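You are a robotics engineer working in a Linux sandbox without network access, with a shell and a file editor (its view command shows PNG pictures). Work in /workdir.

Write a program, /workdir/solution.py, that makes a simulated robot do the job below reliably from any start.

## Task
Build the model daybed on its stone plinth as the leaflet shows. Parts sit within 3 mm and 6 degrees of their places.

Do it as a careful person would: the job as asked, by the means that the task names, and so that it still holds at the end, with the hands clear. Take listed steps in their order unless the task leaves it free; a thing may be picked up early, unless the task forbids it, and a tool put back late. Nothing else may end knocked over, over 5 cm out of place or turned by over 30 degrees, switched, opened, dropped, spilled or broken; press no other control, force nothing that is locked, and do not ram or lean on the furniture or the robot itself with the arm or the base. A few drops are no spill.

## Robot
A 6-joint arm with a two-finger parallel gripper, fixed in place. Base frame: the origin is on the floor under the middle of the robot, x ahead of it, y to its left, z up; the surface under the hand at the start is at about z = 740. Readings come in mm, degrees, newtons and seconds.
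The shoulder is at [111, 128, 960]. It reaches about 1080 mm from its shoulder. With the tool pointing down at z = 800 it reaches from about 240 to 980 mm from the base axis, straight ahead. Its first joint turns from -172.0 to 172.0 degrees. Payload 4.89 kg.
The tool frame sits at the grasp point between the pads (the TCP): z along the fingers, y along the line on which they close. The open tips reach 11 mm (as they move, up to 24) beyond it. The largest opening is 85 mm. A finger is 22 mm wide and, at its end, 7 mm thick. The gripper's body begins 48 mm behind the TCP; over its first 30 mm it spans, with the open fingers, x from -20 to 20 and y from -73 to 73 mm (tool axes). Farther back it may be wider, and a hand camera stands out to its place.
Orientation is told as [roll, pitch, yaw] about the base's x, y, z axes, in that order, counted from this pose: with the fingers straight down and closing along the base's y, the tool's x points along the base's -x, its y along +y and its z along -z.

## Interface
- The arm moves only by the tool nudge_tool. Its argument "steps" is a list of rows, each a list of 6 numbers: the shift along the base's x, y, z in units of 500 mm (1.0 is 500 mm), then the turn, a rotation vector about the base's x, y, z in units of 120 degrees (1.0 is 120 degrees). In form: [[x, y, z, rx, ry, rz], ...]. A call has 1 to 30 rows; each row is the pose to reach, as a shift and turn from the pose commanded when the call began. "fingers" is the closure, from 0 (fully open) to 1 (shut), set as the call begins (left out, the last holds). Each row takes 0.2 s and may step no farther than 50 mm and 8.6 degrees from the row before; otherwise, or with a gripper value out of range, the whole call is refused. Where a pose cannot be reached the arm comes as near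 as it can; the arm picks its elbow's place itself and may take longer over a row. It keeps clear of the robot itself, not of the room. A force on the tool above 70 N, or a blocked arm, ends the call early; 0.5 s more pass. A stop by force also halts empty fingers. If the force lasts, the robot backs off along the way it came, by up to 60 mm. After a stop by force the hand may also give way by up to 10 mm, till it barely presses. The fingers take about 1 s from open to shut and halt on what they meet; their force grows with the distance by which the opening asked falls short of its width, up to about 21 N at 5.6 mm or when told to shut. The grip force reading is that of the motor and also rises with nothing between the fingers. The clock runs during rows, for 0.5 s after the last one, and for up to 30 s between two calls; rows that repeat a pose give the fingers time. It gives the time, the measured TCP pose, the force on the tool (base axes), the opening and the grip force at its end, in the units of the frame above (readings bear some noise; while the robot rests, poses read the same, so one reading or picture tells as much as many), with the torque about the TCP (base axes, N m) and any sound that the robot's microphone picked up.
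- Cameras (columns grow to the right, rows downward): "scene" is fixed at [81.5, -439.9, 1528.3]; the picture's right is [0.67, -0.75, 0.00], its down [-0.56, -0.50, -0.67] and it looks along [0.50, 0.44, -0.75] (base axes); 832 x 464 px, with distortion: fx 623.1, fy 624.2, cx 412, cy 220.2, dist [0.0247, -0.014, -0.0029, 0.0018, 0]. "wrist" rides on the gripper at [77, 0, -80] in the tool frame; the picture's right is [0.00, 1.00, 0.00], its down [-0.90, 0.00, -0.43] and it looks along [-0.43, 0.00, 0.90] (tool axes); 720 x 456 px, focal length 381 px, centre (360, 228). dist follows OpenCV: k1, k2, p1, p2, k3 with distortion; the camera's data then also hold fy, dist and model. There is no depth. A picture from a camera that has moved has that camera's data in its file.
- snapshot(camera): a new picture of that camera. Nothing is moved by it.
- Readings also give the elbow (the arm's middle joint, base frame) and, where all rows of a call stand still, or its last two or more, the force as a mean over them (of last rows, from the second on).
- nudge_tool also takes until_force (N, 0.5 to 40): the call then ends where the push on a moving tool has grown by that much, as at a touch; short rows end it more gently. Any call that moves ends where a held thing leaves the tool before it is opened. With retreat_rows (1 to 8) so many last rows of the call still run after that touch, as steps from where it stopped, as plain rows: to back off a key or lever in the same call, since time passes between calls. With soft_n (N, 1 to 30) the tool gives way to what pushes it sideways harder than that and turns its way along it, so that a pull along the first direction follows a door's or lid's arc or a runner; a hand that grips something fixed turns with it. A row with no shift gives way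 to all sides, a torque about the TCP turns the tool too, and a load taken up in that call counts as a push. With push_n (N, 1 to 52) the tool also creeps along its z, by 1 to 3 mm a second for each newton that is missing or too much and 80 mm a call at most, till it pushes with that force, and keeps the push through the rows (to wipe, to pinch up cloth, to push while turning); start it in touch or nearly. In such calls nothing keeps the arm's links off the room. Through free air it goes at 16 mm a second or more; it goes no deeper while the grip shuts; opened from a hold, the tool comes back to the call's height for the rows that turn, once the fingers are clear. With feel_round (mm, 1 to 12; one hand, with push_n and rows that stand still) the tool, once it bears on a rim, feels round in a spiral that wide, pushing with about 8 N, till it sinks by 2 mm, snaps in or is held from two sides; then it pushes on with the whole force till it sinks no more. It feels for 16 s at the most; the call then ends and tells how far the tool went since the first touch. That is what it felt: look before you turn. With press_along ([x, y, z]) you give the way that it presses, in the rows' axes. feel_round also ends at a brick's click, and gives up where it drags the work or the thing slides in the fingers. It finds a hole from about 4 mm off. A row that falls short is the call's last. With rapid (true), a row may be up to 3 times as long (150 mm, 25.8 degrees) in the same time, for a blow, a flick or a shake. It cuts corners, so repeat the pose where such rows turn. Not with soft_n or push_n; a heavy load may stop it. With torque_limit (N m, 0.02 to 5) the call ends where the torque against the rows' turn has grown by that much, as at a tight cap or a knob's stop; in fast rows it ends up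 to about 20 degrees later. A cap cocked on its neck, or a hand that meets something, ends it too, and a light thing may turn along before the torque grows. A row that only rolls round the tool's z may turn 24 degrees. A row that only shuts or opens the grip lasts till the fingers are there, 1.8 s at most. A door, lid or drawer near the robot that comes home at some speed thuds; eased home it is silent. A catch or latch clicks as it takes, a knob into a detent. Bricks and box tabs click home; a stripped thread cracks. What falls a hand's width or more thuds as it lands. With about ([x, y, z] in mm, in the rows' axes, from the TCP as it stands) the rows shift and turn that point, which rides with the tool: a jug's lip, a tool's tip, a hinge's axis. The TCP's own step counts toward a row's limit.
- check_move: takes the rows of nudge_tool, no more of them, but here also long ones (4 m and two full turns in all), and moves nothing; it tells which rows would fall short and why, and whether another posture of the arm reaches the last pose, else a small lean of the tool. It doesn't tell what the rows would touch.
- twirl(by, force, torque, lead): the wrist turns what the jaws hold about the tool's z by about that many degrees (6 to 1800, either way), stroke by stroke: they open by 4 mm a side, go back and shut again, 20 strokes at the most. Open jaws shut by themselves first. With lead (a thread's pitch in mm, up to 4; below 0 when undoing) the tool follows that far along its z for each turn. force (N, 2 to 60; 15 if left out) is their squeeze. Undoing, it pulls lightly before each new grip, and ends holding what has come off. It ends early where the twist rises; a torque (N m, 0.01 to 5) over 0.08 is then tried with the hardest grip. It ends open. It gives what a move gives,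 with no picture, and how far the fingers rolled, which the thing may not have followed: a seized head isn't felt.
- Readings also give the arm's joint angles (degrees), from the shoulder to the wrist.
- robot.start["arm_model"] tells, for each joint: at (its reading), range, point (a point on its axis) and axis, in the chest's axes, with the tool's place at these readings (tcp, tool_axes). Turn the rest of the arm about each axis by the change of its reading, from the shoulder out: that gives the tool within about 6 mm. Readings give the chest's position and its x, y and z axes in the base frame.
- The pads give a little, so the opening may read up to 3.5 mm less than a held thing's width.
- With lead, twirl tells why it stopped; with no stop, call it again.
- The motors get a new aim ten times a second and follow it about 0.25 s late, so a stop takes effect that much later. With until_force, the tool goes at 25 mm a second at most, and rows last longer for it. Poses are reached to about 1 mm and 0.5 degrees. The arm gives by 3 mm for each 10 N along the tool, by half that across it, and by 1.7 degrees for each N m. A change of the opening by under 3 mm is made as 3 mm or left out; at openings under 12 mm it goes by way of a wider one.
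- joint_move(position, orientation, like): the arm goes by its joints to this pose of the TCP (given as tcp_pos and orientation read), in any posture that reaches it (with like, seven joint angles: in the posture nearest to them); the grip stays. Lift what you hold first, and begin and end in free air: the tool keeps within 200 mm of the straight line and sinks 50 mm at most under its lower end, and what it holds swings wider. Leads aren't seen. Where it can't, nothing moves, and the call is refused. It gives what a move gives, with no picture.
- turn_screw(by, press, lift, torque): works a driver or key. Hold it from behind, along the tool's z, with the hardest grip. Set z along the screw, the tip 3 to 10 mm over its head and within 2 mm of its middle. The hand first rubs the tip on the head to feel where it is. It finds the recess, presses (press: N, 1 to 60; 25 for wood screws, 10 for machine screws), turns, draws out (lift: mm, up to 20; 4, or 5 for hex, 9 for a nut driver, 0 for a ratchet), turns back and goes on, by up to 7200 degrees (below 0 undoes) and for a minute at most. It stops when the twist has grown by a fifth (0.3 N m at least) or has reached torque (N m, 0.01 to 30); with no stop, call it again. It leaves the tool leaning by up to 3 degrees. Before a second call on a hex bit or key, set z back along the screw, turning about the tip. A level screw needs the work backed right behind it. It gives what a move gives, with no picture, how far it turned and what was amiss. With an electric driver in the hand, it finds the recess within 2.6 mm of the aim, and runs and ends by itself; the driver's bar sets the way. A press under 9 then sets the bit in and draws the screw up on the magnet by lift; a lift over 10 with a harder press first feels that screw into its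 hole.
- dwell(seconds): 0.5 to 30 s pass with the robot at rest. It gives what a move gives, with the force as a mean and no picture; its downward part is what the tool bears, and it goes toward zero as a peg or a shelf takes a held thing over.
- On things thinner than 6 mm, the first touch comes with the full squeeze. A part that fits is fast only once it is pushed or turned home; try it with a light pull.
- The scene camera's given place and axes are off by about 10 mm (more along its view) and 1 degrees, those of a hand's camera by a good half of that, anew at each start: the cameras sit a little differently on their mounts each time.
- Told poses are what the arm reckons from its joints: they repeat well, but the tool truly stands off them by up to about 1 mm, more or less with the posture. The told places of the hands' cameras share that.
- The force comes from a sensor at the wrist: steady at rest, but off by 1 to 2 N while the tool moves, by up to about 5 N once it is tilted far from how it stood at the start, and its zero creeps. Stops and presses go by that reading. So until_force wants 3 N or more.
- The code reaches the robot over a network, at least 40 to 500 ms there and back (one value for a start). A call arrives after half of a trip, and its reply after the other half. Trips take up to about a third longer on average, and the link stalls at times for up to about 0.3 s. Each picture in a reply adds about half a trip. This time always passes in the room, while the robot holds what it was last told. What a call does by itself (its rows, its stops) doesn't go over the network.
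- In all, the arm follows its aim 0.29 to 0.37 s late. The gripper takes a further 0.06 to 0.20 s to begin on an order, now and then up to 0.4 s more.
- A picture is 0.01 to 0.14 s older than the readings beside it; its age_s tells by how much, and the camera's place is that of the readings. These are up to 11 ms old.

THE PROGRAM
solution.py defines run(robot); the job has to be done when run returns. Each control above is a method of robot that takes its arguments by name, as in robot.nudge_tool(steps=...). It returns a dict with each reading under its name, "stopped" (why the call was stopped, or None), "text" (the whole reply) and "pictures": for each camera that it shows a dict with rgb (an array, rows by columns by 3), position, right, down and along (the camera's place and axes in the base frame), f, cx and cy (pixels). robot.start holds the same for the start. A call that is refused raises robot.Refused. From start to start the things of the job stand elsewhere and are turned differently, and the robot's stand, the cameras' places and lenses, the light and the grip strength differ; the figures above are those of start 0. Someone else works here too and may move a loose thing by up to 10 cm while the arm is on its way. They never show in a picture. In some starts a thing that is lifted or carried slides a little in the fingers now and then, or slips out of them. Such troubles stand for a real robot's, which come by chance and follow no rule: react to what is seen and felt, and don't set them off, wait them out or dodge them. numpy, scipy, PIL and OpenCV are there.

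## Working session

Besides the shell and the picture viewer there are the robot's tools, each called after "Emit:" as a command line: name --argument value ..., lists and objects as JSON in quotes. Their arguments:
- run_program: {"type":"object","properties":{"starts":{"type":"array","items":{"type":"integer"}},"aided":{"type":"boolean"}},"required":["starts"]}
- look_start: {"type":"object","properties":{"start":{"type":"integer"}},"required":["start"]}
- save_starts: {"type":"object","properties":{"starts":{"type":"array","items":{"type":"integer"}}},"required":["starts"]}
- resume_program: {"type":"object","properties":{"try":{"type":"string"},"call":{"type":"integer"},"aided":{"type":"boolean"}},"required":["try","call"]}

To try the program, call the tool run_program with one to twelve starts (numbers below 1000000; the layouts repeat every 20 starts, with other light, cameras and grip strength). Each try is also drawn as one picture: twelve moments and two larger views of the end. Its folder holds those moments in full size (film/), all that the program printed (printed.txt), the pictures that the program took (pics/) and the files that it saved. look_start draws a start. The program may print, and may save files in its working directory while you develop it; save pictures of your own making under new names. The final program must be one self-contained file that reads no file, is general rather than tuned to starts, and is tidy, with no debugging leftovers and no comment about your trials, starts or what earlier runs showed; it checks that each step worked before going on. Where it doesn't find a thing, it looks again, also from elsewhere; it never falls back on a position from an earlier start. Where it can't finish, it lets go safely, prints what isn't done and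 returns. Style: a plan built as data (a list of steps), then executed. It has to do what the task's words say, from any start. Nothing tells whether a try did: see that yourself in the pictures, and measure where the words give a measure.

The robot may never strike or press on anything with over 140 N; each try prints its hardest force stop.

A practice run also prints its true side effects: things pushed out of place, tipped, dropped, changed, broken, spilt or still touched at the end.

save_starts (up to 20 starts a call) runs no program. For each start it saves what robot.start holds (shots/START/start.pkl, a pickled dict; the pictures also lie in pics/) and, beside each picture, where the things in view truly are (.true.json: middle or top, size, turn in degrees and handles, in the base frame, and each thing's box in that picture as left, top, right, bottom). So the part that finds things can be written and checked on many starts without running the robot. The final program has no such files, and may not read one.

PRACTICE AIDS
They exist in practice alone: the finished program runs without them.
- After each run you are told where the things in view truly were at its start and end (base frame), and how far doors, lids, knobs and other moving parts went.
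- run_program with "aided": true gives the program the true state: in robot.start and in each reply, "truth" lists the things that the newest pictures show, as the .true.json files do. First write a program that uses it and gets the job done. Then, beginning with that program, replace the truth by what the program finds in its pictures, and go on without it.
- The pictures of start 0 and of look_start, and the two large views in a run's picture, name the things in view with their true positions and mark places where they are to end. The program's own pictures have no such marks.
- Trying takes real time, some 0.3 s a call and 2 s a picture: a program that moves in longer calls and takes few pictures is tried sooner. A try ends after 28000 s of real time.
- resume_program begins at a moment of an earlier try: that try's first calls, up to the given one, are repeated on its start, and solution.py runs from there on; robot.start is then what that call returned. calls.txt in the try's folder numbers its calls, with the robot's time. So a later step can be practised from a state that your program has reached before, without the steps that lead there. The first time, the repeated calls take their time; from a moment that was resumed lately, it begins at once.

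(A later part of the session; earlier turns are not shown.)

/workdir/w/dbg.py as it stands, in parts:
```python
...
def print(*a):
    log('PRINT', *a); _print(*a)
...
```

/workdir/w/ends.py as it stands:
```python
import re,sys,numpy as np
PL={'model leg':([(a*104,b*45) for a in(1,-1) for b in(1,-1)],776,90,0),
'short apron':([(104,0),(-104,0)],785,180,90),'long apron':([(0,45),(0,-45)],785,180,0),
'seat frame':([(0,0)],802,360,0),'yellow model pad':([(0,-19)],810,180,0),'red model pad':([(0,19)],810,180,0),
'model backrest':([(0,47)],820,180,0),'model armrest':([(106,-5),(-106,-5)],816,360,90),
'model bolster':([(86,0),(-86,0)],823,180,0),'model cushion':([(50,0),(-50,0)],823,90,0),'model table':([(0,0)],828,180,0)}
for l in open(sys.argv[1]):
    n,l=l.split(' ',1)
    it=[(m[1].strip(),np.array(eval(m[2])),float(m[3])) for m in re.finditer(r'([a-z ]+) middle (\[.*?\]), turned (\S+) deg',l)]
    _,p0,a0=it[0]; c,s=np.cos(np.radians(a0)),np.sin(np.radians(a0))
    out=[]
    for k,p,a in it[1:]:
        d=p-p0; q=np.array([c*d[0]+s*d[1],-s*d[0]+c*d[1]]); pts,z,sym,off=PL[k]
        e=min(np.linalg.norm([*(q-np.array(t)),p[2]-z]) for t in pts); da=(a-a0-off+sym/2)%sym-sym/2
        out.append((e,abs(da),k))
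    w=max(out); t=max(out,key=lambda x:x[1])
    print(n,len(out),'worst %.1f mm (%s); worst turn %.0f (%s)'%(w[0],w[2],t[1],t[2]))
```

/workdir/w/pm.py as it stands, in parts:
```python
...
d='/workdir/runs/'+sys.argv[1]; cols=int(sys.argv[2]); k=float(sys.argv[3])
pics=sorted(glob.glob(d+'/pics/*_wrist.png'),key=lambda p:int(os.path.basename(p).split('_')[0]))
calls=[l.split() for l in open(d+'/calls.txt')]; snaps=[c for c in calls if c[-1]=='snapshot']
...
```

```bash
cd /workdir && sed -n 1366,1452p solution.py; ls shots | head -3; head -c 900 shots/0/pics/000_scene.true.json; echo; python3 w/ends.py w/ends067.txt; python3 w/ends.py w/ends068.txt; cat w/dbg.py | head -80
```

```text
@dataclass(eq=False)
class Thing:
    """A part of the kit, where it is believed to be, and the step that has built it in."""
    kind: Kind
    pose: np.ndarray
    built: object = None

    @property
    def placed(self):
        return self.kind.solid, self.pose

    @property
    def middle(self):
        return carry(self.pose, self.kind.solid.middle)


class Room:
    """What is known of the bench and all that stands on it."""

    def __init__(self, plinth):
        self.plinth, self.bench = plinth, None
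        self.holders, self.clutter, self.things = [], [], []

    def solids(self, *without):
        return ([(PLINTH, self.plinth)] * (self.plinth is not None) + self.holders + self.clutter
                + [thing.placed for thing in self.things if thing not in without])

    def loose(self, kind=None):
        return [thing for thing in self.things if not thing.built and kind in (None, thing.kind)]

    def missing(self, kind):
        return kind.count - sum(thing.kind is kind for thing in self.things)

    def open_steps(self, plan):
        return [step for step in plan if not any(thing.built is step for thing in self.things)]

    def seat_of(self, step):
        """Where a step's part belongs; for one that goes into the seat frame, by where that has come to lie."""
        frames = [t for t in self.things if t.built and t.built is not step and t.kind.solid is FRAME and step.depth]
        return (frames[0].pose @ inverse(frames[0].built.seat) if frames else self.plinth) @ step.seat

    def in_place(self, step, T, tolerance=2.0):
        """Is a pose near enough to a step's seat? No part can lie lower than that, whatever it seems."""
        seat = step.kind.nearest(self.seat_of(step), T)
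        T = shifted(T, np.clip(seat[2, 3] - T[2, 3], 0, 3) * Z)
        return same_pose(step.kind, T, seat, tolerance, 8) and abs(step_between(seat, T)[5]) < np.radians(2 * tolerance)

    def engaged(self, step, T):
        """Must a part that seems to be at this pose be in its seat? Just beside it, a firm one stands higher."""
        seat, middle = self.seat_of(step), step.kind.solid.middle
        return step.firm and same_pose(step.kind, T, seat, 11, 14) and (carry(T, middle) - carry(seat, middle))[2] < 2.5

    def reseat(self, thing, T):
        """Takes a built part's place and turn from a measured pose; its height is that of its seat."""
        thing.pose = levelled(shifted(T, (self.seat_of(thing.built) - T)[2, 3] * Z))

    def settled(self, kind, T):
        """A pose that all but stands in a holder or rests on the table, brought to that height."""
        for place in RACKED.get(kind.name, ()):
            if same_pose(kind, T, self.bench @ place, 6, 3):
                return pose((*T[:2, 3], TABLE + place[2, 3]), turn(Z, bearing(T[:3, 0])))
        gap = carry(T, kind.solid.corners)[:, 2].min() - TABLE
        return shifted(T, -gap * Z) if gap < 1.6 and np.abs(T[2, :3]).max() > 0.999 else T

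    def on_plinth(self, thing):
        return bool(near_by(*thing.placed, [(PLINTH_SPACE, self.plinth)], 3))

    def least_likeness(self, thing):
        """Less will do for a soft part, and on the model, where a part is seen against its own colour."""
        return FAINT if thing.kind.soft or self.on_plinth(thing) else LIKELY

    def move_model(self, plinth):
        for thing in self.things:
            if thing.built:
                thing.pose = plinth @ inverse(self.plinth) @ thing.pose
        self.plinth = plinth

    def chart(self, *without):
        return Relief(Grid((-300, -1200), (1300, 900), 4.0), self.solids(*without))

    def close_up(self, point, *without):
        return Relief(around(point, 270, 1.0), self.solids(*without))

    def on_bench(self, points):
        local = carry(inverse(self.bench), points)
        return ((local >= BENCH.min(0)) & (local <= BENCH.max(0)))[..., :2].all(-1)

0
1
10
{"time_s": 0.0, "things": [{"name": "stone plinth", "centre": [574.0, 81.0, 748.0], "size": [260.0, 140.0, 16.0], "yaw": -91.0, "tilt": 0, "foot_top_z": [740.0, 756.0], "box": [295, 144, 463, 275]}, {"name": "model leg", "centre": [697.0, -79.0, 770.0], "size": [18.0, 18.0, 61.0], "yaw": 59.0, "tilt": 0, "foot_top_z": [740.0, 801.0], "box": [491, 189, 507, 217]}, {"name": "model leg", "centre": [596.0, -344.0, 770.0], "size": [18.0, 18.0, 61.0], "yaw": -73.0, "tilt": 0, "foot_top_z": [740.0, 801.0], "box": [598, 327, 619, 354]}, {"name": "model leg", "centre": [818.0, -234.0, 770.0], "size": [18.0, 18.0, 61.0], "yaw": -10.0, "tilt": 0, "foot_top_z": [740.0, 801.0], "box": [610, 196, 631, 224]}, {"name": "model leg", "centre": [423.0, 185.0, 770.0], "size": [18.0, 18.0, 61.0], "yaw": -143.0, "tilt": 0, "foot_top_z": [740.0, 801.0], "box": [257, 200, 274, 227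]}, {"name": "short apron", "ce
222 15 worst 1.8 mm (model bolster); worst turn 1 (model leg)
223 15 worst 1.9 mm (short apron); worst turn 1 (model leg)
224 15 worst 1.5 mm (model armrest); worst turn 0 (model leg)
225 15 worst 2.2 mm (model cushion); worst turn 1 (yellow model pad)
226 15 worst 1.7 mm (model leg); worst turn 0 (model leg)
227 15 worst 1.7 mm (model cushion); worst turn 0 (model leg)
228 15 worst 1.6 mm (short apron); worst turn 1 (model leg)
229 15 worst 1.4 mm (model cushion); worst turn 1 (model cushion)
230 15 worst 2.1 mm (red model pad); worst turn 3 (model cushion)
231 15 worst 2.2 mm (model cushion); worst turn 0 (model leg)
232 15 worst 2.0 mm (long apron); worst turn 1 (short apron)
233 15 worst 1.2 mm (yellow model pad); worst turn 1 (model leg)
234 15 worst 1.4 mm (red model pad); worst turn 1 (model leg)
235 15 worst 1.4 mm (model cushion); worst turn 1 (model bolster)
236 15 worst 1.3 mm (model armrest); worst turn 1 (model leg)
237 15 worst 2.0 mm (model armrest); worst turn 2 (model cushion)
238 14 worst 2.9 mm (model bolster); worst turn 5 (model bolster)
239 15 worst 2.2 mm (model bolster); worst turn 1 (model leg)
240 15 worst 1.7 mm (model leg); worst turn 0 (model leg)
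241 15 worst 1.7 mm (yellow model pad); worst turn 1 (model leg)


import pickle, time  #DBG
np.set_printoptions(precision=2, suppress=True, linewidth=200)
_LOG = open('log.txt', 'w')
_T = [0.0, 0]
def _fmt(a):
    if isinstance(a, (float, np.floating)): return '%.2f' % a
    if isinstance(a, tuple): return '(' + ' '.join(map(_fmt, a)) + ')'
    return str(a)
def log(*a):
    _LOG.write('%6.1f #%03d ' % tuple(_T) + ' '.join(map(_fmt, a)) + '\n'); _LOG.flush()
def describe(m):
    a, b = m.thing.pose @ m.grip.tool, m.goal @ m.grip.tool
    tip = m.grip.tool[:3, 3] + tip_reach(m.grip.width) * m.grip.tool[:3, 2]
    return f"from {m.thing.middle.round()} cost {m.cost:.1f} w{m.grip.width:.0f} tip{tip.round().astype(int).tolist()} tilt {slope(-a[:3,2]):.0f}/{slope(-b[:3,2]):.0f} gaps {m.take_gap}/{m.leave_gap} drop {m.drop}"
_read, _look, _print = Arm.read, Arm.look, print
_STATE = open('state.pkl', 'wb')
_B = []
def _r(self, reply):
    _T[0] = reply['t']; _read(self, reply)
    if reply.get('stopped') and 'grown' not in reply['stopped'] and 'touch' not in reply['stopped']: log('  !stopped', reply['stopped'][:150])
    if reply.get('sound') : log('  !sound', reply['sound'])
def _l(self):
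    v = _look(self); _T[1] += 1
    b = _B[0]; room = b.room
    pickle.dump(dict(n=_T[1], t=_T[0], told=v.told, gap=v.gap, seat=self.camera.seat, offsets=self.offsets, tint=self.camera.tint, pose=self.pose, plinth=room.plinth, bench=room.bench,
                     things=[(t.kind.name, t.pose, PLAN.index(t.built) if t.built else None) for t in room.things],
                     held=b.hands.move and (b.hands.move.thing.kind.name, b.hands.hold, b.hands.move.grip.width, b.hands.move.goal)), _STATE); _STATE.flush()
    return v
Arm.read, Arm.look = _r, _l
def print(*a):
    log('PRINT', *a); _print(*a)
def run(robot):
    _B.append(Builder(robot)); _B[0].build(); log('END cpu', time.process_time(), 'rss', __import__('resource').getrusage(0).ru_maxrss // 1024)
_TRUTH = []
_ainit = Arm.__init__
def _ai(self, robot):
    class Spy:
        def __getattr__(s, name): return getattr(robot, name)
        def snapshot(s, **k):
            r = robot.snapshot(**k); t = r.get('truth')
            if t: _TRUTH.append(t['things'] if isinstance(t, dict) else t)
            return r
    _ainit(self, Spy())
Arm.__init__ = _ai
_stock = Eyes.take_stock
def _ts(self, views, *a):
    t0 = time.process_time(); _stock(self, views, *a)
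    if len(views) > 10: log('  rss', __import__('resource').getrusage(0).ru_maxrss // 1024)
    if time.process_time() - t0 > 15: log('  slow stock', time.process_time() - t0)
    seen = {tuple(t['centre']): t for L in _TRUTH[-len(views):] for t in L if 'centre' in t and 'plinth' not in t['name']}
    for c, t in seen.items():
        mine = [th for th in self.room.things if th.kind.name.split()[-1] in t['name'] and (th.kind.name.split()[0] in t['name'] or 'table' in t['name'])]
        th = min(mine, key=lambda th: np.linalg.norm(th.middle - c), default=None)
        if th is None or np.linalg.norm(th.middle - c) > 3 or abs(slope(th.pose[:3, 2]) - t['tilt']) > 8:
            log('  TRUTH', t['name'], np.array(c), t['yaw'], 'tilt', t['tilt'], 'mine', th and (th.middle.round(), round(slope(th.pose[:3, 2]))))
Eyes.take_stock = _ts
```

```bash
cd /workdir && for s in 260 261 262 263 264 265 266 267 268 269; do echo == $s; cat runs/079_start$s/printed.txt; echo; done | grep -v '^$'; wc -l runs/079_start261/calls.txt; awk 'NR>=470' runs/079_start261/calls.txt | cut -c1-110 | sed -n '1,6p'; cat w/pm.py; ls runs/079_start261/pics | grep wrist.png | tr '\n' ' ' | sed 's/_wrist.png//g'
```

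```text
== 260
Trying again: the red pad is not in the fingers
Trying again: the backrest is not in the fingers
Trying again: the backrest is not in the fingers
== 261
Trying again: the armrest is not in the fingers
Trying again: the armrest is not in the fingers
Trying again: the armrest is not in the fingers
Trying again: there is no way to take the armrest
Trying again: there is no way to take the armrest
Trying again: there is no way to take the armrest
== 262
== 263
== 264
Trying again: the long apron does not go in
Trying again: the yellow pad does not sit in the fingers as it should
== 265
Trying again: the bolster is not in the fingers
Trying again: the cushion is not in the fingers
Trying again: the armrest is not in the fingers
== 266
== 267
Trying again: the bolster is not in the fingers
== 268
Trying again: the yellow pad is not in the fingers
== 269
Trying again: the low table is not where it was
635 runs/079_start261/calls.txt
470 842.4 s nudge_tool
471 844.7 s nudge_tool
472 846.0 s nudge_tool
473 847.5 s nudge_tool
474 851.8 s nudge_tool
475 851.9 s snapshot
# pm.py RUN cols scale n..: montage of raw wrist pictures by their index
import sys,glob,os,cv2,numpy as np
d='/workdir/runs/'+sys.argv[1]; cols=int(sys.argv[2]); k=float(sys.argv[3])
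pics=sorted(glob.glob(d+'/pics/*_wrist.png'),key=lambda p:int(os.path.basename(p).split('_')[0]))
calls=[l.split() for l in open(d+'/calls.txt')]; snaps=[c for c in calls if c[-1]=='snapshot']
off=len(pics)-len(snaps); ims=[]
for n in map(int,sys.argv[4:]):
    im=cv2.imread(pics[n-1+off]); im=(255*(im/255.)**.7).astype(np.uint8); im=cv2.resize(im,None,fx=k,fy=k,interpolation=cv2.INTER_AREA if k<1 else cv2.INTER_CUBIC)
    cv2.putText(im,f'#{n} c{snaps[n-1][0]} {snaps[n-1][1]}s',(4,16),0,.5,(0,255,255),1); ims.append(im)
while len(ims)%cols: ims.append(ims[0]*0)
cv2.imwrite('/workdir/w/a.png',np.vstack([np.hstack(ims[i:i+cols]) for i in range(0,len(ims),cols)]))
000 002 005 007 010 012 015 017 020 023 025 027 030 032 034 037 039 041 044 046 048 051 053 055 058 060 062 065 067 070 076 078 080 085 088 094 096 098 100 105 107 113 117 119 123 126 131 134 136 145 147 153 155 157 159 165 168 173 175 182 184 186 188 191 196 198 200 202 212 216 221 223 225 227 232 234 239 242 244 248 250 256 258 260 262 266 269 274 276 278 280 282 284 304 313 315 317 319 321 326 328 330 332 335 337 353 355 360 362 364 366 370 373 378 380 382 384 388 390 396 398 400 402 406 408 413 415 417 422 424 429 431 433 435 437 441 443 449 451 453 455 457 459 461 470 473 480 482 484 486 488 493 498 500 502 504 506 511 513 520 522 524 526 528 534 536 538 540 542 545 547 556 559 564 568 570 573 575 577 579 581 583 585 587 590 592 594 596 598 600 609 611 613 615 617 622 624 631 633 635 637 640 645 648 650 652 654 656 658 669 671 673 675 677 679 681 683 685 
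```

```bash
cd /workdir && python3 - <<'E'
import glob,os
d='runs/079_start261'
calls=[l.split() for l in open(d+'/calls.txt')]; snaps=[c for c in calls if c[-1]=='snapshot']
print(len(snaps)); print(' '.join(f'{i+1}:{c[1]}' for i,c in enumerate(snaps) if i>125))
E
python3 w/pm.py 079_start261 6 0.42 136 139 141 143 146 149 152 155 158 161 164 167 170 173 176 179 182 185 188 191 194 197 200 203
```

```text
217
127:681.6 128:686.8 129:689.9 130:696.0 131:699.7 132:702.1 133:703.8 134:705.4 135:710.5 136:715.8 137:722.7 138:727.6 139:729.1 140:731.2 141:733.2 142:735.2 143:737.2 144:751.0 145:757.8 146:768.6 147:771.2 148:774.5 149:777.9 150:784.8 151:791.2 152:799.9 153:803.3 154:806.8 155:810.2 156:828.4 157:834.8 158:840.9 159:851.9 160:855.0 161:858.4 162:861.3 163:866.3 164:874.0 165:880.1 166:881.6 167:884.6 168:886.5 169:888.4 170:890.4 171:903.2 172:914.6 173:920.9 174:930.1 175:932.9 176:936.0 177:939.4 178:955.0 179:958.4 180:961.8 181:965.1 182:979.8 183:983.0 184:986.3 185:989.4 186:1014.2 187:1016.8 188:1020.0 189:1023.3 190:1058.9 191:1062.3 192:1065.6 193:1069.0 194:1087.2 195:1093.5 196:1098.7 197:1110.2 198:1113.3 199:1116.7 200:1119.7 201:1130.7 202:1136.9 203:1149.0 204:1150.4 205:1153.4 206:1155.3 207:1157.3 208:1159.2 209:1172.7 210:1179.5 211:1182.3 212:1185.5 213:1188.9 214:1210.3 215:1213.6 216:1217.0 217:1220.3
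```

View /workdir/w/a.png

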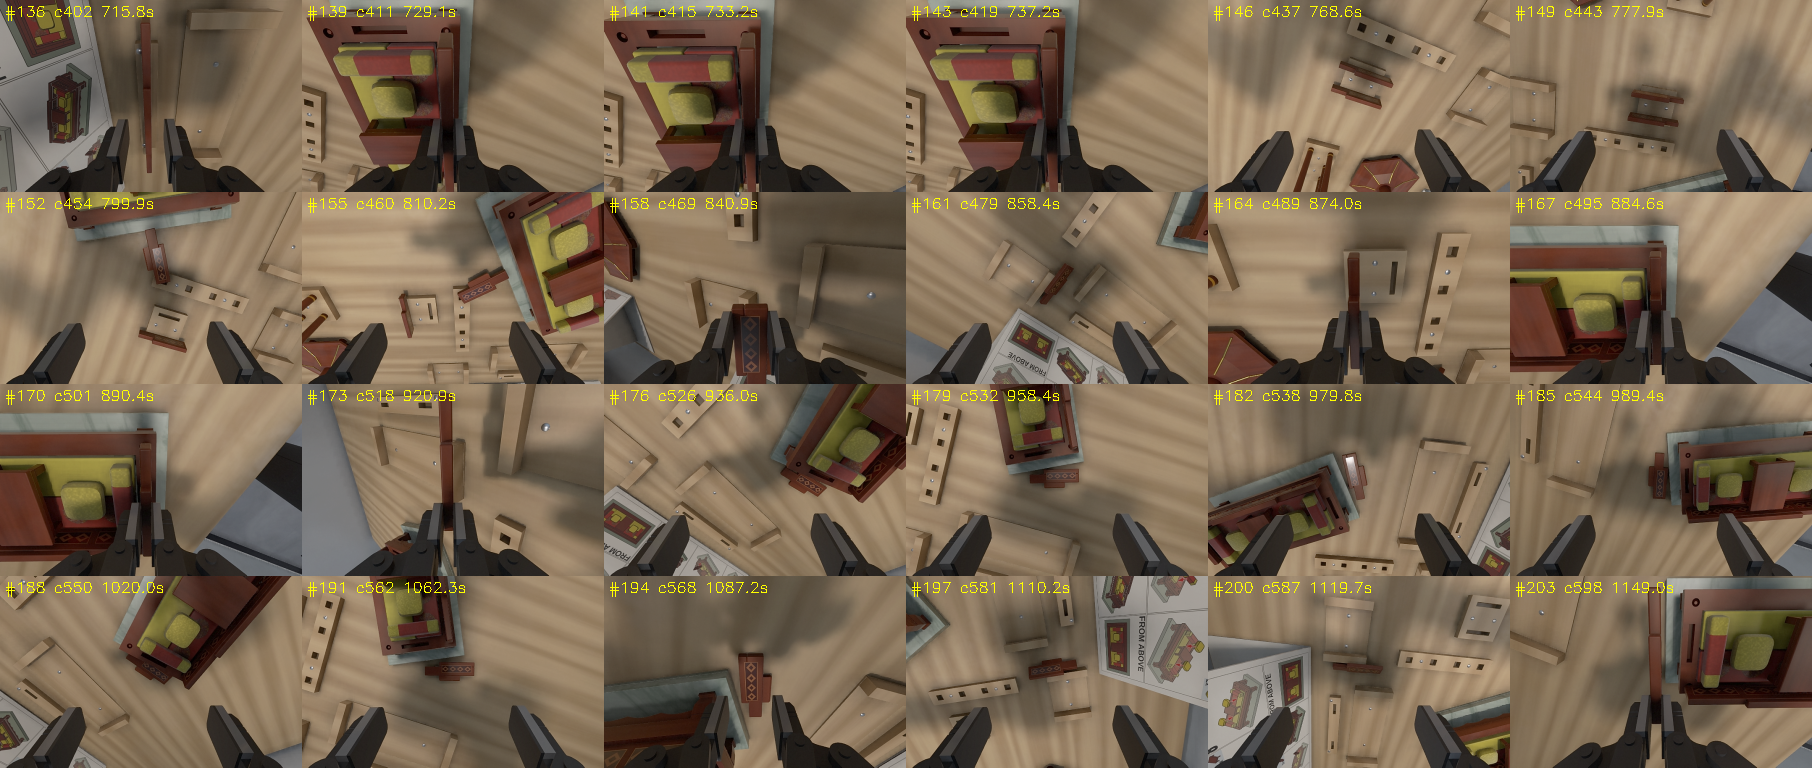

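Emit:
run_program --starts '[280,281,282,283,284,285,286,287,288,289]'

```text
start 280: the program ran to its end; ended at 999 s after 573 calls; force stops 0; side effects: none; picture: runs/081_start280/film.png
truly, at the start (base frame, mm): stone plinth middle [574.0, 81.0, 748.0], turned -91.0 degrees; model leg middle [697.0, -79.0, 770.0], turned 59.0 degrees; model leg middle [596.0, -344.0, 770.0], turned -73.0 degrees; model leg middle [818.0, -234.0, 770.0], turned -10.0 degrees; model leg middle [423.0, 185.0, 770.0], turned -143.0 degrees; short apron middle [561.0, -242.0, 751.0], turned -1.0 degrees; long apron middle [700.0, 83.0, 756.0], turned -90.0 degrees; short apron middle [815.0, -142.0, 761.0], turned -90.0 degrees; long apron middle [750.0, 83.0, 756.0], turned -90.0 degrees; seat frame middle [604.0, 306.0, 746.0], turned -5.0 degrees; yellow model pad middle [653.0, 414.0, 746.0], turned 3.0 degrees; red model pad middle [608.0, 499.0, 746.0], turned 1.0 degrees; model backrest middle [805.0, 83.0, 764.0], turned -90.0 degrees; model armrest middle [555.0, -166.0, 760.0], turned 0.0 degrees; model armrest middle [555.0, -212.0, 760.0], turned 0.0 degrees; model bolster middle [676.0, -182.0, 747.0], turned -48.0 degrees
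truly, at the end (base frame, mm): stone plinth middle [574.0, 81.0, 748.0], turned -91.0 degrees; model leg middle [531.0, 185.0, 776.0], turned 179.0 degrees; model leg middle [616.0, -25.0, 776.0], turned 89.0 degrees; model leg middle [526.0, -23.0, 776.0], turned -1.0 degrees; short apron middle [571.0, -24.0, 785.0], turned 179.0 degrees; long apron middle [619.0, 79.0, 785.0], turned 89.0 degrees; seat frame middle [573.0, 80.0, 802.0], turned -91.0 degrees; yellow model pad middle [555.0, 81.0, 810.0], turned -91.0 degrees; red model pad middle [592.0, 79.0, 810.0], turned -91.0 degrees; model backrest middle [620.0, 79.0, 820.0], turned -91.0 degrees; model armrest middle [571.0, 186.0, 816.0], turned -1.0 degrees; model armrest middle [566.0, -26.0, 816.0], turned -1.0 degrees; model bolster middle [572.0, -6.0, 823.0], turned -91.0 degrees; model cushion middle [573.0, 131.0, 823.0], turned 178.0 degrees; model bolster middle [576.0, 166.0, 823.0], turned -91.0 degrees; model cushion middle [572.0, 31.0, 823.0], turned 178.0 degrees

start 281: the program ran to its end; ended at 909 s after 531 calls; force stops 0; side effects: none; picture: runs/081_start281/film.png
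truly, at the start (base frame, mm): stone plinth middle [596.0, 139.0, 748.0], turned 26.0 degrees; model leg middle [559.0, 307.0, 770.0], turned -171.0 degrees; model leg middle [860.0, -20.0, 770.0], turned 58.0 degrees; model leg middle [696.0, -210.0, 770.0], turned -64.0 degrees; model leg middle [678.0, -153.0, 770.0], turned -178.0 degrees; short apron middle [916.0, -128.0, 756.0], turned -125.0 degrees; long apron middle [850.0, 183.0, 756.0], turned -90.0 degrees; short apron middle [1035.0, -144.0, 751.0], turned -68.0 degrees; long apron middle [900.0, 183.0, 756.0], turned -90.0 degrees; seat frame middle [805.0, 405.0, 746.0], turned 6.0 degrees; yellow model pad middle [847.0, 529.0, 746.0], turned 0.0 degrees; red model pad middle [745.0, 594.0, 746.0], turned 6.0 degrees; model backrest middle [955.0, 183.0, 764.0], turned -90.0 degrees; model armrest middle [705.0, -66.0, 760.0], turned 0.0 degrees; model armrest middle [705.0, -112.0, 760.0], turned 0.0 degrees; model bolster middle [934.0, -210.0, 747.0], turned -88.0 degrees
truly, at the end (base frame, mm): stone plinth middle [596.0, 139.0, 748.0], turned 26.0 degrees; model leg middle [483.0, 134.0, 776.0], turned -64.0 degrees; model leg middle [522.0, 53.0, 776.0], turned 26.0 degrees; model leg middle [709.0, 144.0, 776.0], turned 116.0 degrees; short apron middle [502.0, 94.0, 785.0], turned 116.0 degrees; seat frame middle [596.0, 139.0, 802.0], turned 26.0 degrees; yellow model pad middle [605.0, 122.0, 810.0], turned 26.0 degrees; red model pad middle [588.0, 156.0, 810.0], turned 26.0 degrees; model backrest middle [576.0, 181.0, 820.0], turned -154.0 degrees; model armrest middle [503.0, 88.0, 816.0], turned 116.0 degrees; model armrest middle [693.0, 181.0, 816.0], turned 116.0 degrees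; model bolster middle [672.0, 178.0, 823.0], turned 26.0 degrees; model cushion middle [551.0, 117.0, 823.0], turned -153.0 degrees; model bolster middle [519.0, 101.0, 823.0], turned -153.0 degrees; model cushion middle [641.0, 161.0, 823.0], turned -64.0 degrees; model table middle [596.0, 138.0, 828.0], turned 26.0 degrees
Trying again: the red pad is not in the fingers

start 282: the program ran to its end; ended at 884 s after 483 calls; force stops 0; side effects: none; picture: runs/081_start282/film.png
truly, at the start (base frame, mm): stone plinth middle [578.0, 191.0, 748.0], turned -89.0 degrees; model leg middle [402.0, 143.0, 770.0], turned -11.0 degrees; model leg middle [447.0, 77.0, 770.0], turned -30.0 degrees; model leg middle [726.0, -188.0, 770.0], turned 161.0 degrees; model leg middle [323.0, 113.0, 770.0], turned -164.0 degrees; short apron middle [765.0, -42.0, 761.0], turned -90.0 degrees; long apron middle [700.0, 183.0, 756.0], turned -90.0 degrees; short apron middle [855.0, -92.0, 751.0], turned -88.0 degrees; long apron middle [771.0, 182.0, 753.0], turned -94.0 degrees; seat frame middle [527.0, 408.0, 746.0], turned 3.0 degrees; yellow model pad middle [643.0, 517.0, 746.0], turned -7.0 degrees; red model pad middle [567.0, 585.0, 746.0], turned 2.0 degrees; model backrest middle [805.0, 183.0, 764.0], turned -90.0 degrees; model armrest middle [555.0, -66.0, 760.0], turned 0.0 degrees; model armrest middle [555.0, -112.0, 760.0], turned 0.0 degrees; model bolster middle [666.0, -97.0, 747.0], turned -82.0 degrees
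truly, at the end (base frame, mm): stone plinth middle [578.0, 191.0, 748.0], turned -89.0 degrees; model leg middle [530.0, 294.0, 776.0], turned -88.0 degrees; model leg middle [536.0, 85.0, 776.0], turned 2.0 degrees; model leg middle [626.0, 88.0, 776.0], turned -89.0 degrees; long apron middle [533.0, 189.0, 785.0], turned 92.0 degrees; short apron middle [581.0, 86.0, 785.0], turned -178.0 degrees; long apron middle [624.0, 192.0, 785.0], turned -88.0 degrees; seat frame middle [578.0, 191.0, 802.0], turned -88.0 degrees; yellow model pad middle [559.0, 190.0, 810.0], turned 92.0 degrees; red model pad middle [598.0, 192.0, 810.0], turned 92.0 degrees; model backrest middle [626.0, 192.0, 820.0], turned -88.0 degrees; model armrest middle [570.0, 296.0, 816.0], turned 2.0 degrees; model armrest middle [577.0, 85.0, 816.0], turned 2.0 degrees; model bolster middle [581.0, 104.0, 823.0], turned -88.0 degrees; model cushion middle [580.0, 141.0, 823.0], turned 1.0 degrees; model bolster middle [576.0, 277.0, 823.0], turned 92.0 degrees

start 283: the program ran to its end; ended at 872 s after 458 calls; force stops 0; side effects: none; picture: runs/081_start283/film.png
truly, at the start (base frame, mm): stone plinth middle [626.0, 186.0, 748.0], turned -92.0 degrees; model leg middle [769.0, 17.0, 770.0], turned -104.0 degrees; model leg middle [526.0, -137.0, 770.0], turned 76.0 degrees; model leg middle [724.0, -126.0, 770.0], turned 95.0 degrees; model leg middle [470.0, 140.0, 770.0], turned -146.0 degrees; short apron middle [925.0, -171.0, 751.0], turned -70.0 degrees; long apron middle [750.0, 183.0, 756.0], turned -90.0 degrees; short apron middle [838.0, -49.0, 754.0], turned -149.0 degrees; long apron middle [800.0, 183.0, 756.0], turned -90.0 degrees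; seat frame middle [633.0, 413.0, 746.0], turned 3.0 degrees; yellow model pad middle [671.0, 518.0, 746.0], turned 3.0 degrees; red model pad middle [709.0, 586.0, 746.0], turned 176.0 degrees; model backrest middle [855.0, 183.0, 764.0], turned -90.0 degrees; model armrest middle [605.0, -66.0, 760.0], turned 0.0 degrees; model armrest middle [605.0, -112.0, 760.0], turned 0.0 degrees; model bolster middle [729.0, -67.0, 747.0], turned -94.0 degrees
truly, at the end (base frame, mm): stone plinth middle [626.0, 186.0, 748.0], turned -92.0 degrees; model leg middle [668.0, 80.0, 776.0], turned 178.0 degrees; model leg middle [578.0, 83.0, 776.0], turned -92.0 degrees; model leg middle [584.0, 291.0, 776.0], turned -1.0 degrees; long apron middle [672.0, 184.0, 785.0], turned 88.0 degrees; short apron middle [623.0, 81.0, 785.0], turned 178.0 degrees; seat frame middle [626.0, 185.0, 802.0], turned -92.0 degrees; yellow model pad middle [607.0, 187.0, 810.0], turned 88.0 degrees; red model pad middle [645.0, 185.0, 810.0], turned -92.0 degrees; model backrest middle [673.0, 184.0, 820.0], turned 88.0 degrees; model armrest middle [624.0, 291.0, 816.0], turned -2.0 degrees; model armrest middle [618.0, 80.0, 816.0], turned -2.0 degrees; model bolster middle [629.0, 271.0, 823.0], turned -92.0 degrees; model cushion middle [625.0, 136.0, 823.0], turned 88.0 degrees; model bolster middle [624.0, 100.0, 823.0], turned 88.0 degrees; model cushion middle [628.0, 236.0, 823.0], turned 88.0 degrees

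start 284: the program ran to its end; ended at 1044 s after 528 calls; force stops 0; side effects: none; picture: runs/081_start284/film.png
truly, at the start (base frame, mm): stone plinth middle [576.0, 97.0, 748.0], turned -91.0 degrees; model leg middle [475.0, -84.0, 770.0], turned -109.0 degrees; model leg middle [452.0, 41.0, 770.0], turned -37.0 degrees; model leg middle [781.0, -151.0, 773.0], turned -158.0 degrees; model leg middle [732.0, -94.0, 757.0], turned 2.0 degrees; short apron middle [778.0, -248.0, 749.0], turned 129.0 degrees; long apron middle [700.0, 83.0, 756.0], turned -90.0 degrees; short apron middle [876.0, -246.0, 751.0], turned -81.0 degrees; long apron middle [750.0, 83.0, 756.0], turned -90.0 degrees; seat frame middle [609.0, 314.0, 746.0], turned -1.0 degrees; yellow model pad middle [550.0, 416.0, 746.0], turned 3.0 degrees; red model pad middle [558.0, 485.0, 746.0], turned -1.0 degrees; model backrest middle [805.0, 83.0, 764.0], turned -90.0 degrees; model armrest middle [555.0, -166.0, 760.0], turned 0.0 degrees; model armrest middle [555.0, -212.0, 760.0], turned 0.0 degrees; model bolster middle [742.0, -58.0, 747.0], turned -89.0 degrees
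truly, at the end (base frame, mm): stone plinth middle [576.0, 97.0, 748.0], turned -91.0 degrees; model leg middle [533.0, 202.0, 776.0], turned 89.0 degrees; model leg middle [529.0, -6.0, 776.0], turned 179.0 degrees; model leg middle [620.0, -8.0, 776.0], turned 89.0 degrees; short apron middle [574.0, -8.0, 785.0], turned -1.0 degrees; long apron middle [531.0, 98.0, 785.0], turned 89.0 degrees; seat frame middle [576.0, 97.0, 802.0], turned -91.0 degrees; yellow model pad middle [557.0, 98.0, 810.0], turned 89.0 degrees; red model pad middle [595.0, 97.0, 810.0], turned 89.0 degrees; model backrest middle [623.0, 96.0, 820.0], turned -91.0 degrees; model armrest middle [569.0, -9.0, 816.0], turned -1.0 degrees; model armrest middle [574.0, 203.0, 816.0], turned -1.0 degrees; model bolster middle [575.0, 11.0, 823.0], turned -91.0 degrees; model cushion middle [575.0, 47.0, 823.0], turned 179.0 degrees; model bolster middle [578.0, 183.0, 823.0], turned -91.0 degrees; model cushion middle [577.0, 146.0, 823.0], turned 179.0 degrees

start 285: the program ran to its end; ended at 925 s after 528 calls; force stops 0; side effects: none; picture: runs/081_start285/film.png
truly, at the start (base frame, mm): stone plinth middle [681.0, -12.0, 748.0], turned -90.0 degrees; model leg middle [580.0, -94.0, 770.0], turned 111.0 degrees; model leg middle [740.0, -400.0, 770.0], turned 18.0 degrees; model leg middle [427.0, -62.0, 770.0], turned 172.0 degrees; model leg middle [547.0, -45.0, 770.0], turned 126.0 degrees; short apron middle [647.0, -201.0, 763.0], turned -35.0 degrees; long apron middle [800.0, -17.0, 756.0], turned -90.0 degrees; short apron middle [932.0, -386.0, 751.0], turned -98.0 degrees; long apron middle [850.0, -17.0, 756.0], turned -90.0 degrees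; seat frame middle [655.0, 211.0, 746.0], turned 2.0 degrees; yellow model pad middle [887.0, 263.0, 746.0], turned 165.0 degrees; red model pad middle [660.0, 355.0, 746.0], turned 20.0 degrees; model backrest middle [905.0, -17.0, 764.0], turned -90.0 degrees; model armrest middle [655.0, -266.0, 760.0], turned 0.0 degrees; model armrest middle [655.0, -312.0, 760.0], turned 0.0 degrees; model bolster middle [512.0, -136.0, 747.0], turned -151.0 degrees
truly, at the end (base frame, mm): stone plinth middle [681.0, -12.0, 748.0], turned -90.0 degrees; model leg middle [727.0, -116.0, 776.0], turned -89.0 degrees; model leg middle [637.0, -116.0, 776.0], turned -179.0 degrees; model leg middle [635.0, 92.0, 776.0], turned 1.0 degrees; long apron middle [636.0, -13.0, 785.0], turned 90.0 degrees; short apron middle [682.0, -117.0, 785.0], turned -179.0 degrees; seat frame middle [681.0, -12.0, 802.0], turned -90.0 degrees; yellow model pad middle [662.0, -11.0, 810.0], turned -90.0 degrees; red model pad middle [700.0, -12.0, 810.0], turned 90.0 degrees; model backrest middle [729.0, -12.0, 820.0], turned 90.0 degrees; model armrest middle [677.0, -118.0, 816.0], turned 0.0 degrees; model armrest middle [677.0, 94.0, 816.0], turned 0.0 degrees; model bolster middle [681.0, 74.0, 823.0], turned -89.0 degrees; model cushion middle [681.0, -62.0, 823.0], turned 92.0 degrees; model bolster middle [682.0, -98.0, 823.0], turned 90.0 degrees; model cushion middle [681.0, 38.0, 823.0], turned -1.0 degrees
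Trying again: the red pad is not in the fingers

start 286: the program ran to its end; ended at 1147 s after 535 calls; force stops 0; side effects: none; picture: runs/081_start286/film.png
truly, at the start (base frame, mm): stone plinth middle [675.0, 146.0, 748.0], turned -92.0 degrees; model leg middle [757.0, -147.0, 770.0], turned 30.0 degrees; model leg middle [818.0, -177.0, 770.0], turned 78.0 degrees; model leg middle [572.0, -53.0, 770.0], turned -87.0 degrees; model leg middle [716.0, 2.0, 755.0], turned 100.0 degrees; short apron middle [865.0, -92.0, 761.0], turned -90.0 degrees; long apron middle [800.0, 133.0, 756.0], turned -90.0 degrees; short apron middle [952.0, -97.0, 753.0], turned -9.0 degrees; long apron middle [523.0, 76.0, 751.0], turned -61.0 degrees; seat frame middle [724.0, 357.0, 746.0], turned 0.0 degrees; yellow model pad middle [819.0, 462.0, 746.0], turned -3.0 degrees; red model pad middle [645.0, 541.0, 746.0], turned 0.0 degrees; model backrest middle [905.0, 133.0, 764.0], turned -90.0 degrees; model armrest middle [655.0, -116.0, 760.0], turned 0.0 degrees; model armrest middle [655.0, -162.0, 760.0], turned 0.0 degrees; model bolster middle [508.0, -166.0, 747.0], turned -149.0 degrees
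truly, at the end (base frame, mm): stone plinth middle [675.0, 146.0, 748.0], turned -92.0 degrees; model leg middle [718.0, 41.0, 776.0], turned 179.0 degrees; model leg middle [627.0, 43.0, 776.0], turned -1.0 degrees; model leg middle [633.0, 251.0, 776.0], turned 89.0 degrees; long apron middle [630.0, 147.0, 785.0], turned 89.0 degrees; short apron middle [672.0, 42.0, 785.0], turned -1.0 degrees; long apron middle [721.0, 145.0, 785.0], turned -91.0 degrees; seat frame middle [675.0, 146.0, 802.0], turned -91.0 degrees; yellow model pad middle [656.0, 147.0, 810.0], turned 89.0 degrees; red model pad middle [694.0, 145.0, 810.0], turned -92.0 degrees; model backrest middle [722.0, 144.0, 820.0], turned -92.0 degrees; model armrest middle [673.0, 252.0, 816.0], turned -1.0 degrees; model armrest middle [667.0, 40.0, 816.0], turned -2.0 degrees; model bolster middle [677.0, 231.0, 823.0], turned -91.0 degrees; model cushion middle [674.0, 96.0, 823.0], turned -2.0 degrees; model bolster middle [673.0, 59.0, 823.0], turned -91.0 degrees

start 287: the program ran to its end; ended at 979 s after 526 calls; force stops 0; side effects: none; picture: runs/081_start287/film.png
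truly, at the start (base frame, mm): stone plinth middle [508.0, -461.0, 748.0], turned -135.0 degrees; model leg middle [270.0, -776.0, 770.0], turned 33.0 degrees; model leg middle [564.0, -832.0, 770.0], turned 30.0 degrees; model leg middle [304.0, -807.0, 770.0], turned 115.0 degrees; model leg middle [423.0, -399.0, 770.0], turned -43.0 degrees; short apron middle [468.0, -914.0, 751.0], turned -158.0 degrees; long apron middle [369.0, -300.0, 751.0], turned -173.0 degrees; short apron middle [433.0, -749.0, 754.0], turned 39.0 degrees; long apron middle [624.0, -578.0, 756.0], turned -135.0 degrees; seat frame middle [698.0, -359.0, 746.0], turned -45.0 degrees; yellow model pad middle [722.0, -208.0, 746.0], turned 128.0 degrees; red model pad middle [833.0, -209.0, 746.0], turned -39.0 degrees; model backrest middle [663.0, -617.0, 764.0], turned -135.0 degrees; model armrest middle [310.0, -616.0, 760.0], turned -45.0 degrees; model armrest middle [278.0, -648.0, 760.0], turned -45.0 degrees; model bolster middle [205.0, -490.0, 747.0], turned -74.0 degrees
truly, at the end (base frame, mm): stone plinth middle [508.0, -461.0, 748.0], turned -135.0 degrees; model leg middle [402.0, -503.0, 776.0], turned -135.0 degrees; model leg middle [466.0, -567.0, 776.0], turned 45.0 degrees; model leg middle [550.0, -356.0, 776.0], turned 45.0 degrees; short apron middle [433.0, -535.0, 785.0], turned 135.0 degrees; long apron middle [540.0, -494.0, 785.0], turned 45.0 degrees; seat frame middle [507.0, -461.0, 802.0], turned -135.0 degrees; yellow model pad middle [494.0, -447.0, 810.0], turned -135.0 degrees; red model pad middle [520.0, -475.0, 810.0], turned -135.0 degrees; model backrest middle [540.0, -494.0, 820.0], turned -135.0 degrees; model armrest middle [429.0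, -532.0, 816.0], turned -45.0 degrees; model armrest middle [579.0, -383.0, 816.0], turned -45.0 degrees; model bolster middle [446.0, -522.0, 823.0], turned 45.0 degrees; model cushion middle [542.0, -426.0, 823.0], turned 47.0 degrees; model bolster middle [568.0, -401.0, 823.0], turned 45.0 degrees; model cushion middle [472.0, -497.0, 823.0], turned 135.0 degrees
Trying again: the yellow pad is not in the fingers

start 288: the program ran to its end; ended at 1186 s after 660 calls; force stops 0; side effects: none; picture: runs/081_start288/film.png
truly, at the start (base frame, mm): stone plinth middle [525.0, 137.0, 748.0], turned 130.0 degrees; model leg middle [543.0, -120.0, 770.0], turned 119.0 degrees; model leg middle [694.0, 145.0, 770.0], turned -89.0 degrees; model leg middle [583.0, -208.0, 770.0], turned 55.0 degrees; model leg middle [703.0, -90.0, 770.0], turned -96.0 degrees; short apron middle [758.0, 10.0, 751.0], turned -7.0 degrees; long apron middle [800.0, 133.0, 756.0], turned -90.0 degrees; short apron middle [878.0, -81.0, 757.0], turned 129.0 degrees; long apron middle [850.0, 133.0, 756.0], turned -90.0 degrees; seat frame middle [767.0, 368.0, 746.0], turned 1.0 degrees; yellow model pad middle [697.0, 475.0, 746.0], turned -2.0 degrees; red model pad middle [697.0, 538.0, 746.0], turned -4.0 degrees; model backrest middle [905.0, 133.0, 764.0], turned -90.0 degrees; model armrest middle [655.0, -116.0, 760.0], turned 0.0 degrees; model armrest middle [655.0, -162.0, 760.0], turned 0.0 degrees; model bolster middle [783.0, -121.0, 747.0], turned -63.0 degrees
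truly, at the end (base frame, mm): stone plinth middle [525.0, 137.0, 748.0], turned 130.0 degrees; model leg middle [557.0, 28.0, 776.0], turned 129.0 degrees; model leg middle [424.0, 188.0, 776.0], turned -51.0 degrees; long apron middle [491.0, 108.0, 785.0], turned 130.0 degrees; seat frame middle [526.0, 137.0, 802.0], turned 130.0 degrees; yellow model pad middle [542.0, 149.0, 810.0], turned -50.0 degrees; red model pad middle [512.0, 125.0, 810.0], turned -50.0 degrees; model backrest middle [490.0, 107.0, 820.0], turned -50.0 degrees; model armrest middle [597.0, 59.0, 816.0], turned -140.0 degrees; model armrest middle [462.0, 222.0, 816.0], turned -140.0 degrees; model bolster middle [472.0, 203.0, 823.0], turned -50.0 degrees; model cushion middle [494.0, 175.0, 823.0], turned -141.0 degrees; model bolster middle [581.0, 71.0, 823.0], turned 129.0 degrees; model cushion middle [558.0, 99.0, 823.0], turned -50.0 degrees; model table middle [526.0, 136.0, 828.0], turned -50.0 degrees
Trying again: the long apron is not in the fingers

start 289: the program ran to its end; ended at 896 s after 481 calls; force stops 0; side effects: none; picture: runs/081_start289/film.png
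truly, at the start (base frame, mm): stone plinth middle [685.0, 33.0, 748.0], turned -90.0 degrees; model leg middle [504.0, 50.0, 770.0], turned -152.0 degrees; model leg middle [843.0, 177.0, 770.0], turned 180.0 degrees; model leg middle [548.0, -35.0, 770.0], turned 44.0 degrees; model leg middle [845.0, -107.0, 770.0], turned -86.0 degrees; short apron middle [865.0, -192.0, 761.0], turned -90.0 degrees; long apron middle [800.0, 33.0, 756.0], turned -90.0 degrees; short apron middle [952.0, -249.0, 748.0], turned -85.0 degrees; long apron middle [850.0, 33.0, 756.0], turned -90.0 degrees; seat frame middle [701.0, 262.0, 746.0], turned -2.0 degrees; yellow model pad middle [729.0, 368.0, 746.0], turned 2.0 degrees; red model pad middle [723.0, 444.0, 746.0], turned 0.0 degrees; model backrest middle [905.0, 33.0, 764.0], turned -90.0 degrees; model armrest middle [655.0, -216.0, 760.0], turned 0.0 degrees; model armrest middle [655.0, -262.0, 760.0], turned 0.0 degrees; model bolster middle [791.0, -227.0, 747.0], turned -118.0 degrees
truly, at the end (base frame, mm): stone plinth middle [685.0, 33.0, 748.0], turned -90.0 degrees; model leg middle [640.0, -71.0, 776.0], turned -90.0 degrees; model leg middle [640.0, 137.0, 776.0], turned -179.0 degrees; model leg middle [730.0, -71.0, 776.0], turned 0.0 degrees; short apron middle [684.0, -72.0, 785.0], turned 0.0 degrees; long apron middle [730.0, 33.0, 785.0], turned 90.0 degrees; seat frame middle [684.0, 32.0, 802.0], turned -90.0 degrees; yellow model pad middle [665.0, 32.0, 810.0], turned -90.0 degrees; red model pad middle [703.0, 32.0, 810.0], turned -90.0 degrees; model backrest middle [732.0, 32.0, 820.0], turned -90.0 degrees; model armrest middle [679.0, 138.0, 816.0], turned 0.0 degrees; model armrest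 middle [679.0, -74.0, 816.0], turned 0.0 degrees; model bolster middle [684.0, 118.0, 823.0], turned -90.0 degrees; model cushion middle [684.0, -16.0, 823.0], turned 0.0 degrees; model bolster middle [684.0, -54.0, 823.0], turned -90.0 degrees; model cushion middle [685.0, 83.0, 823.0], turned 180.0 degrees
```

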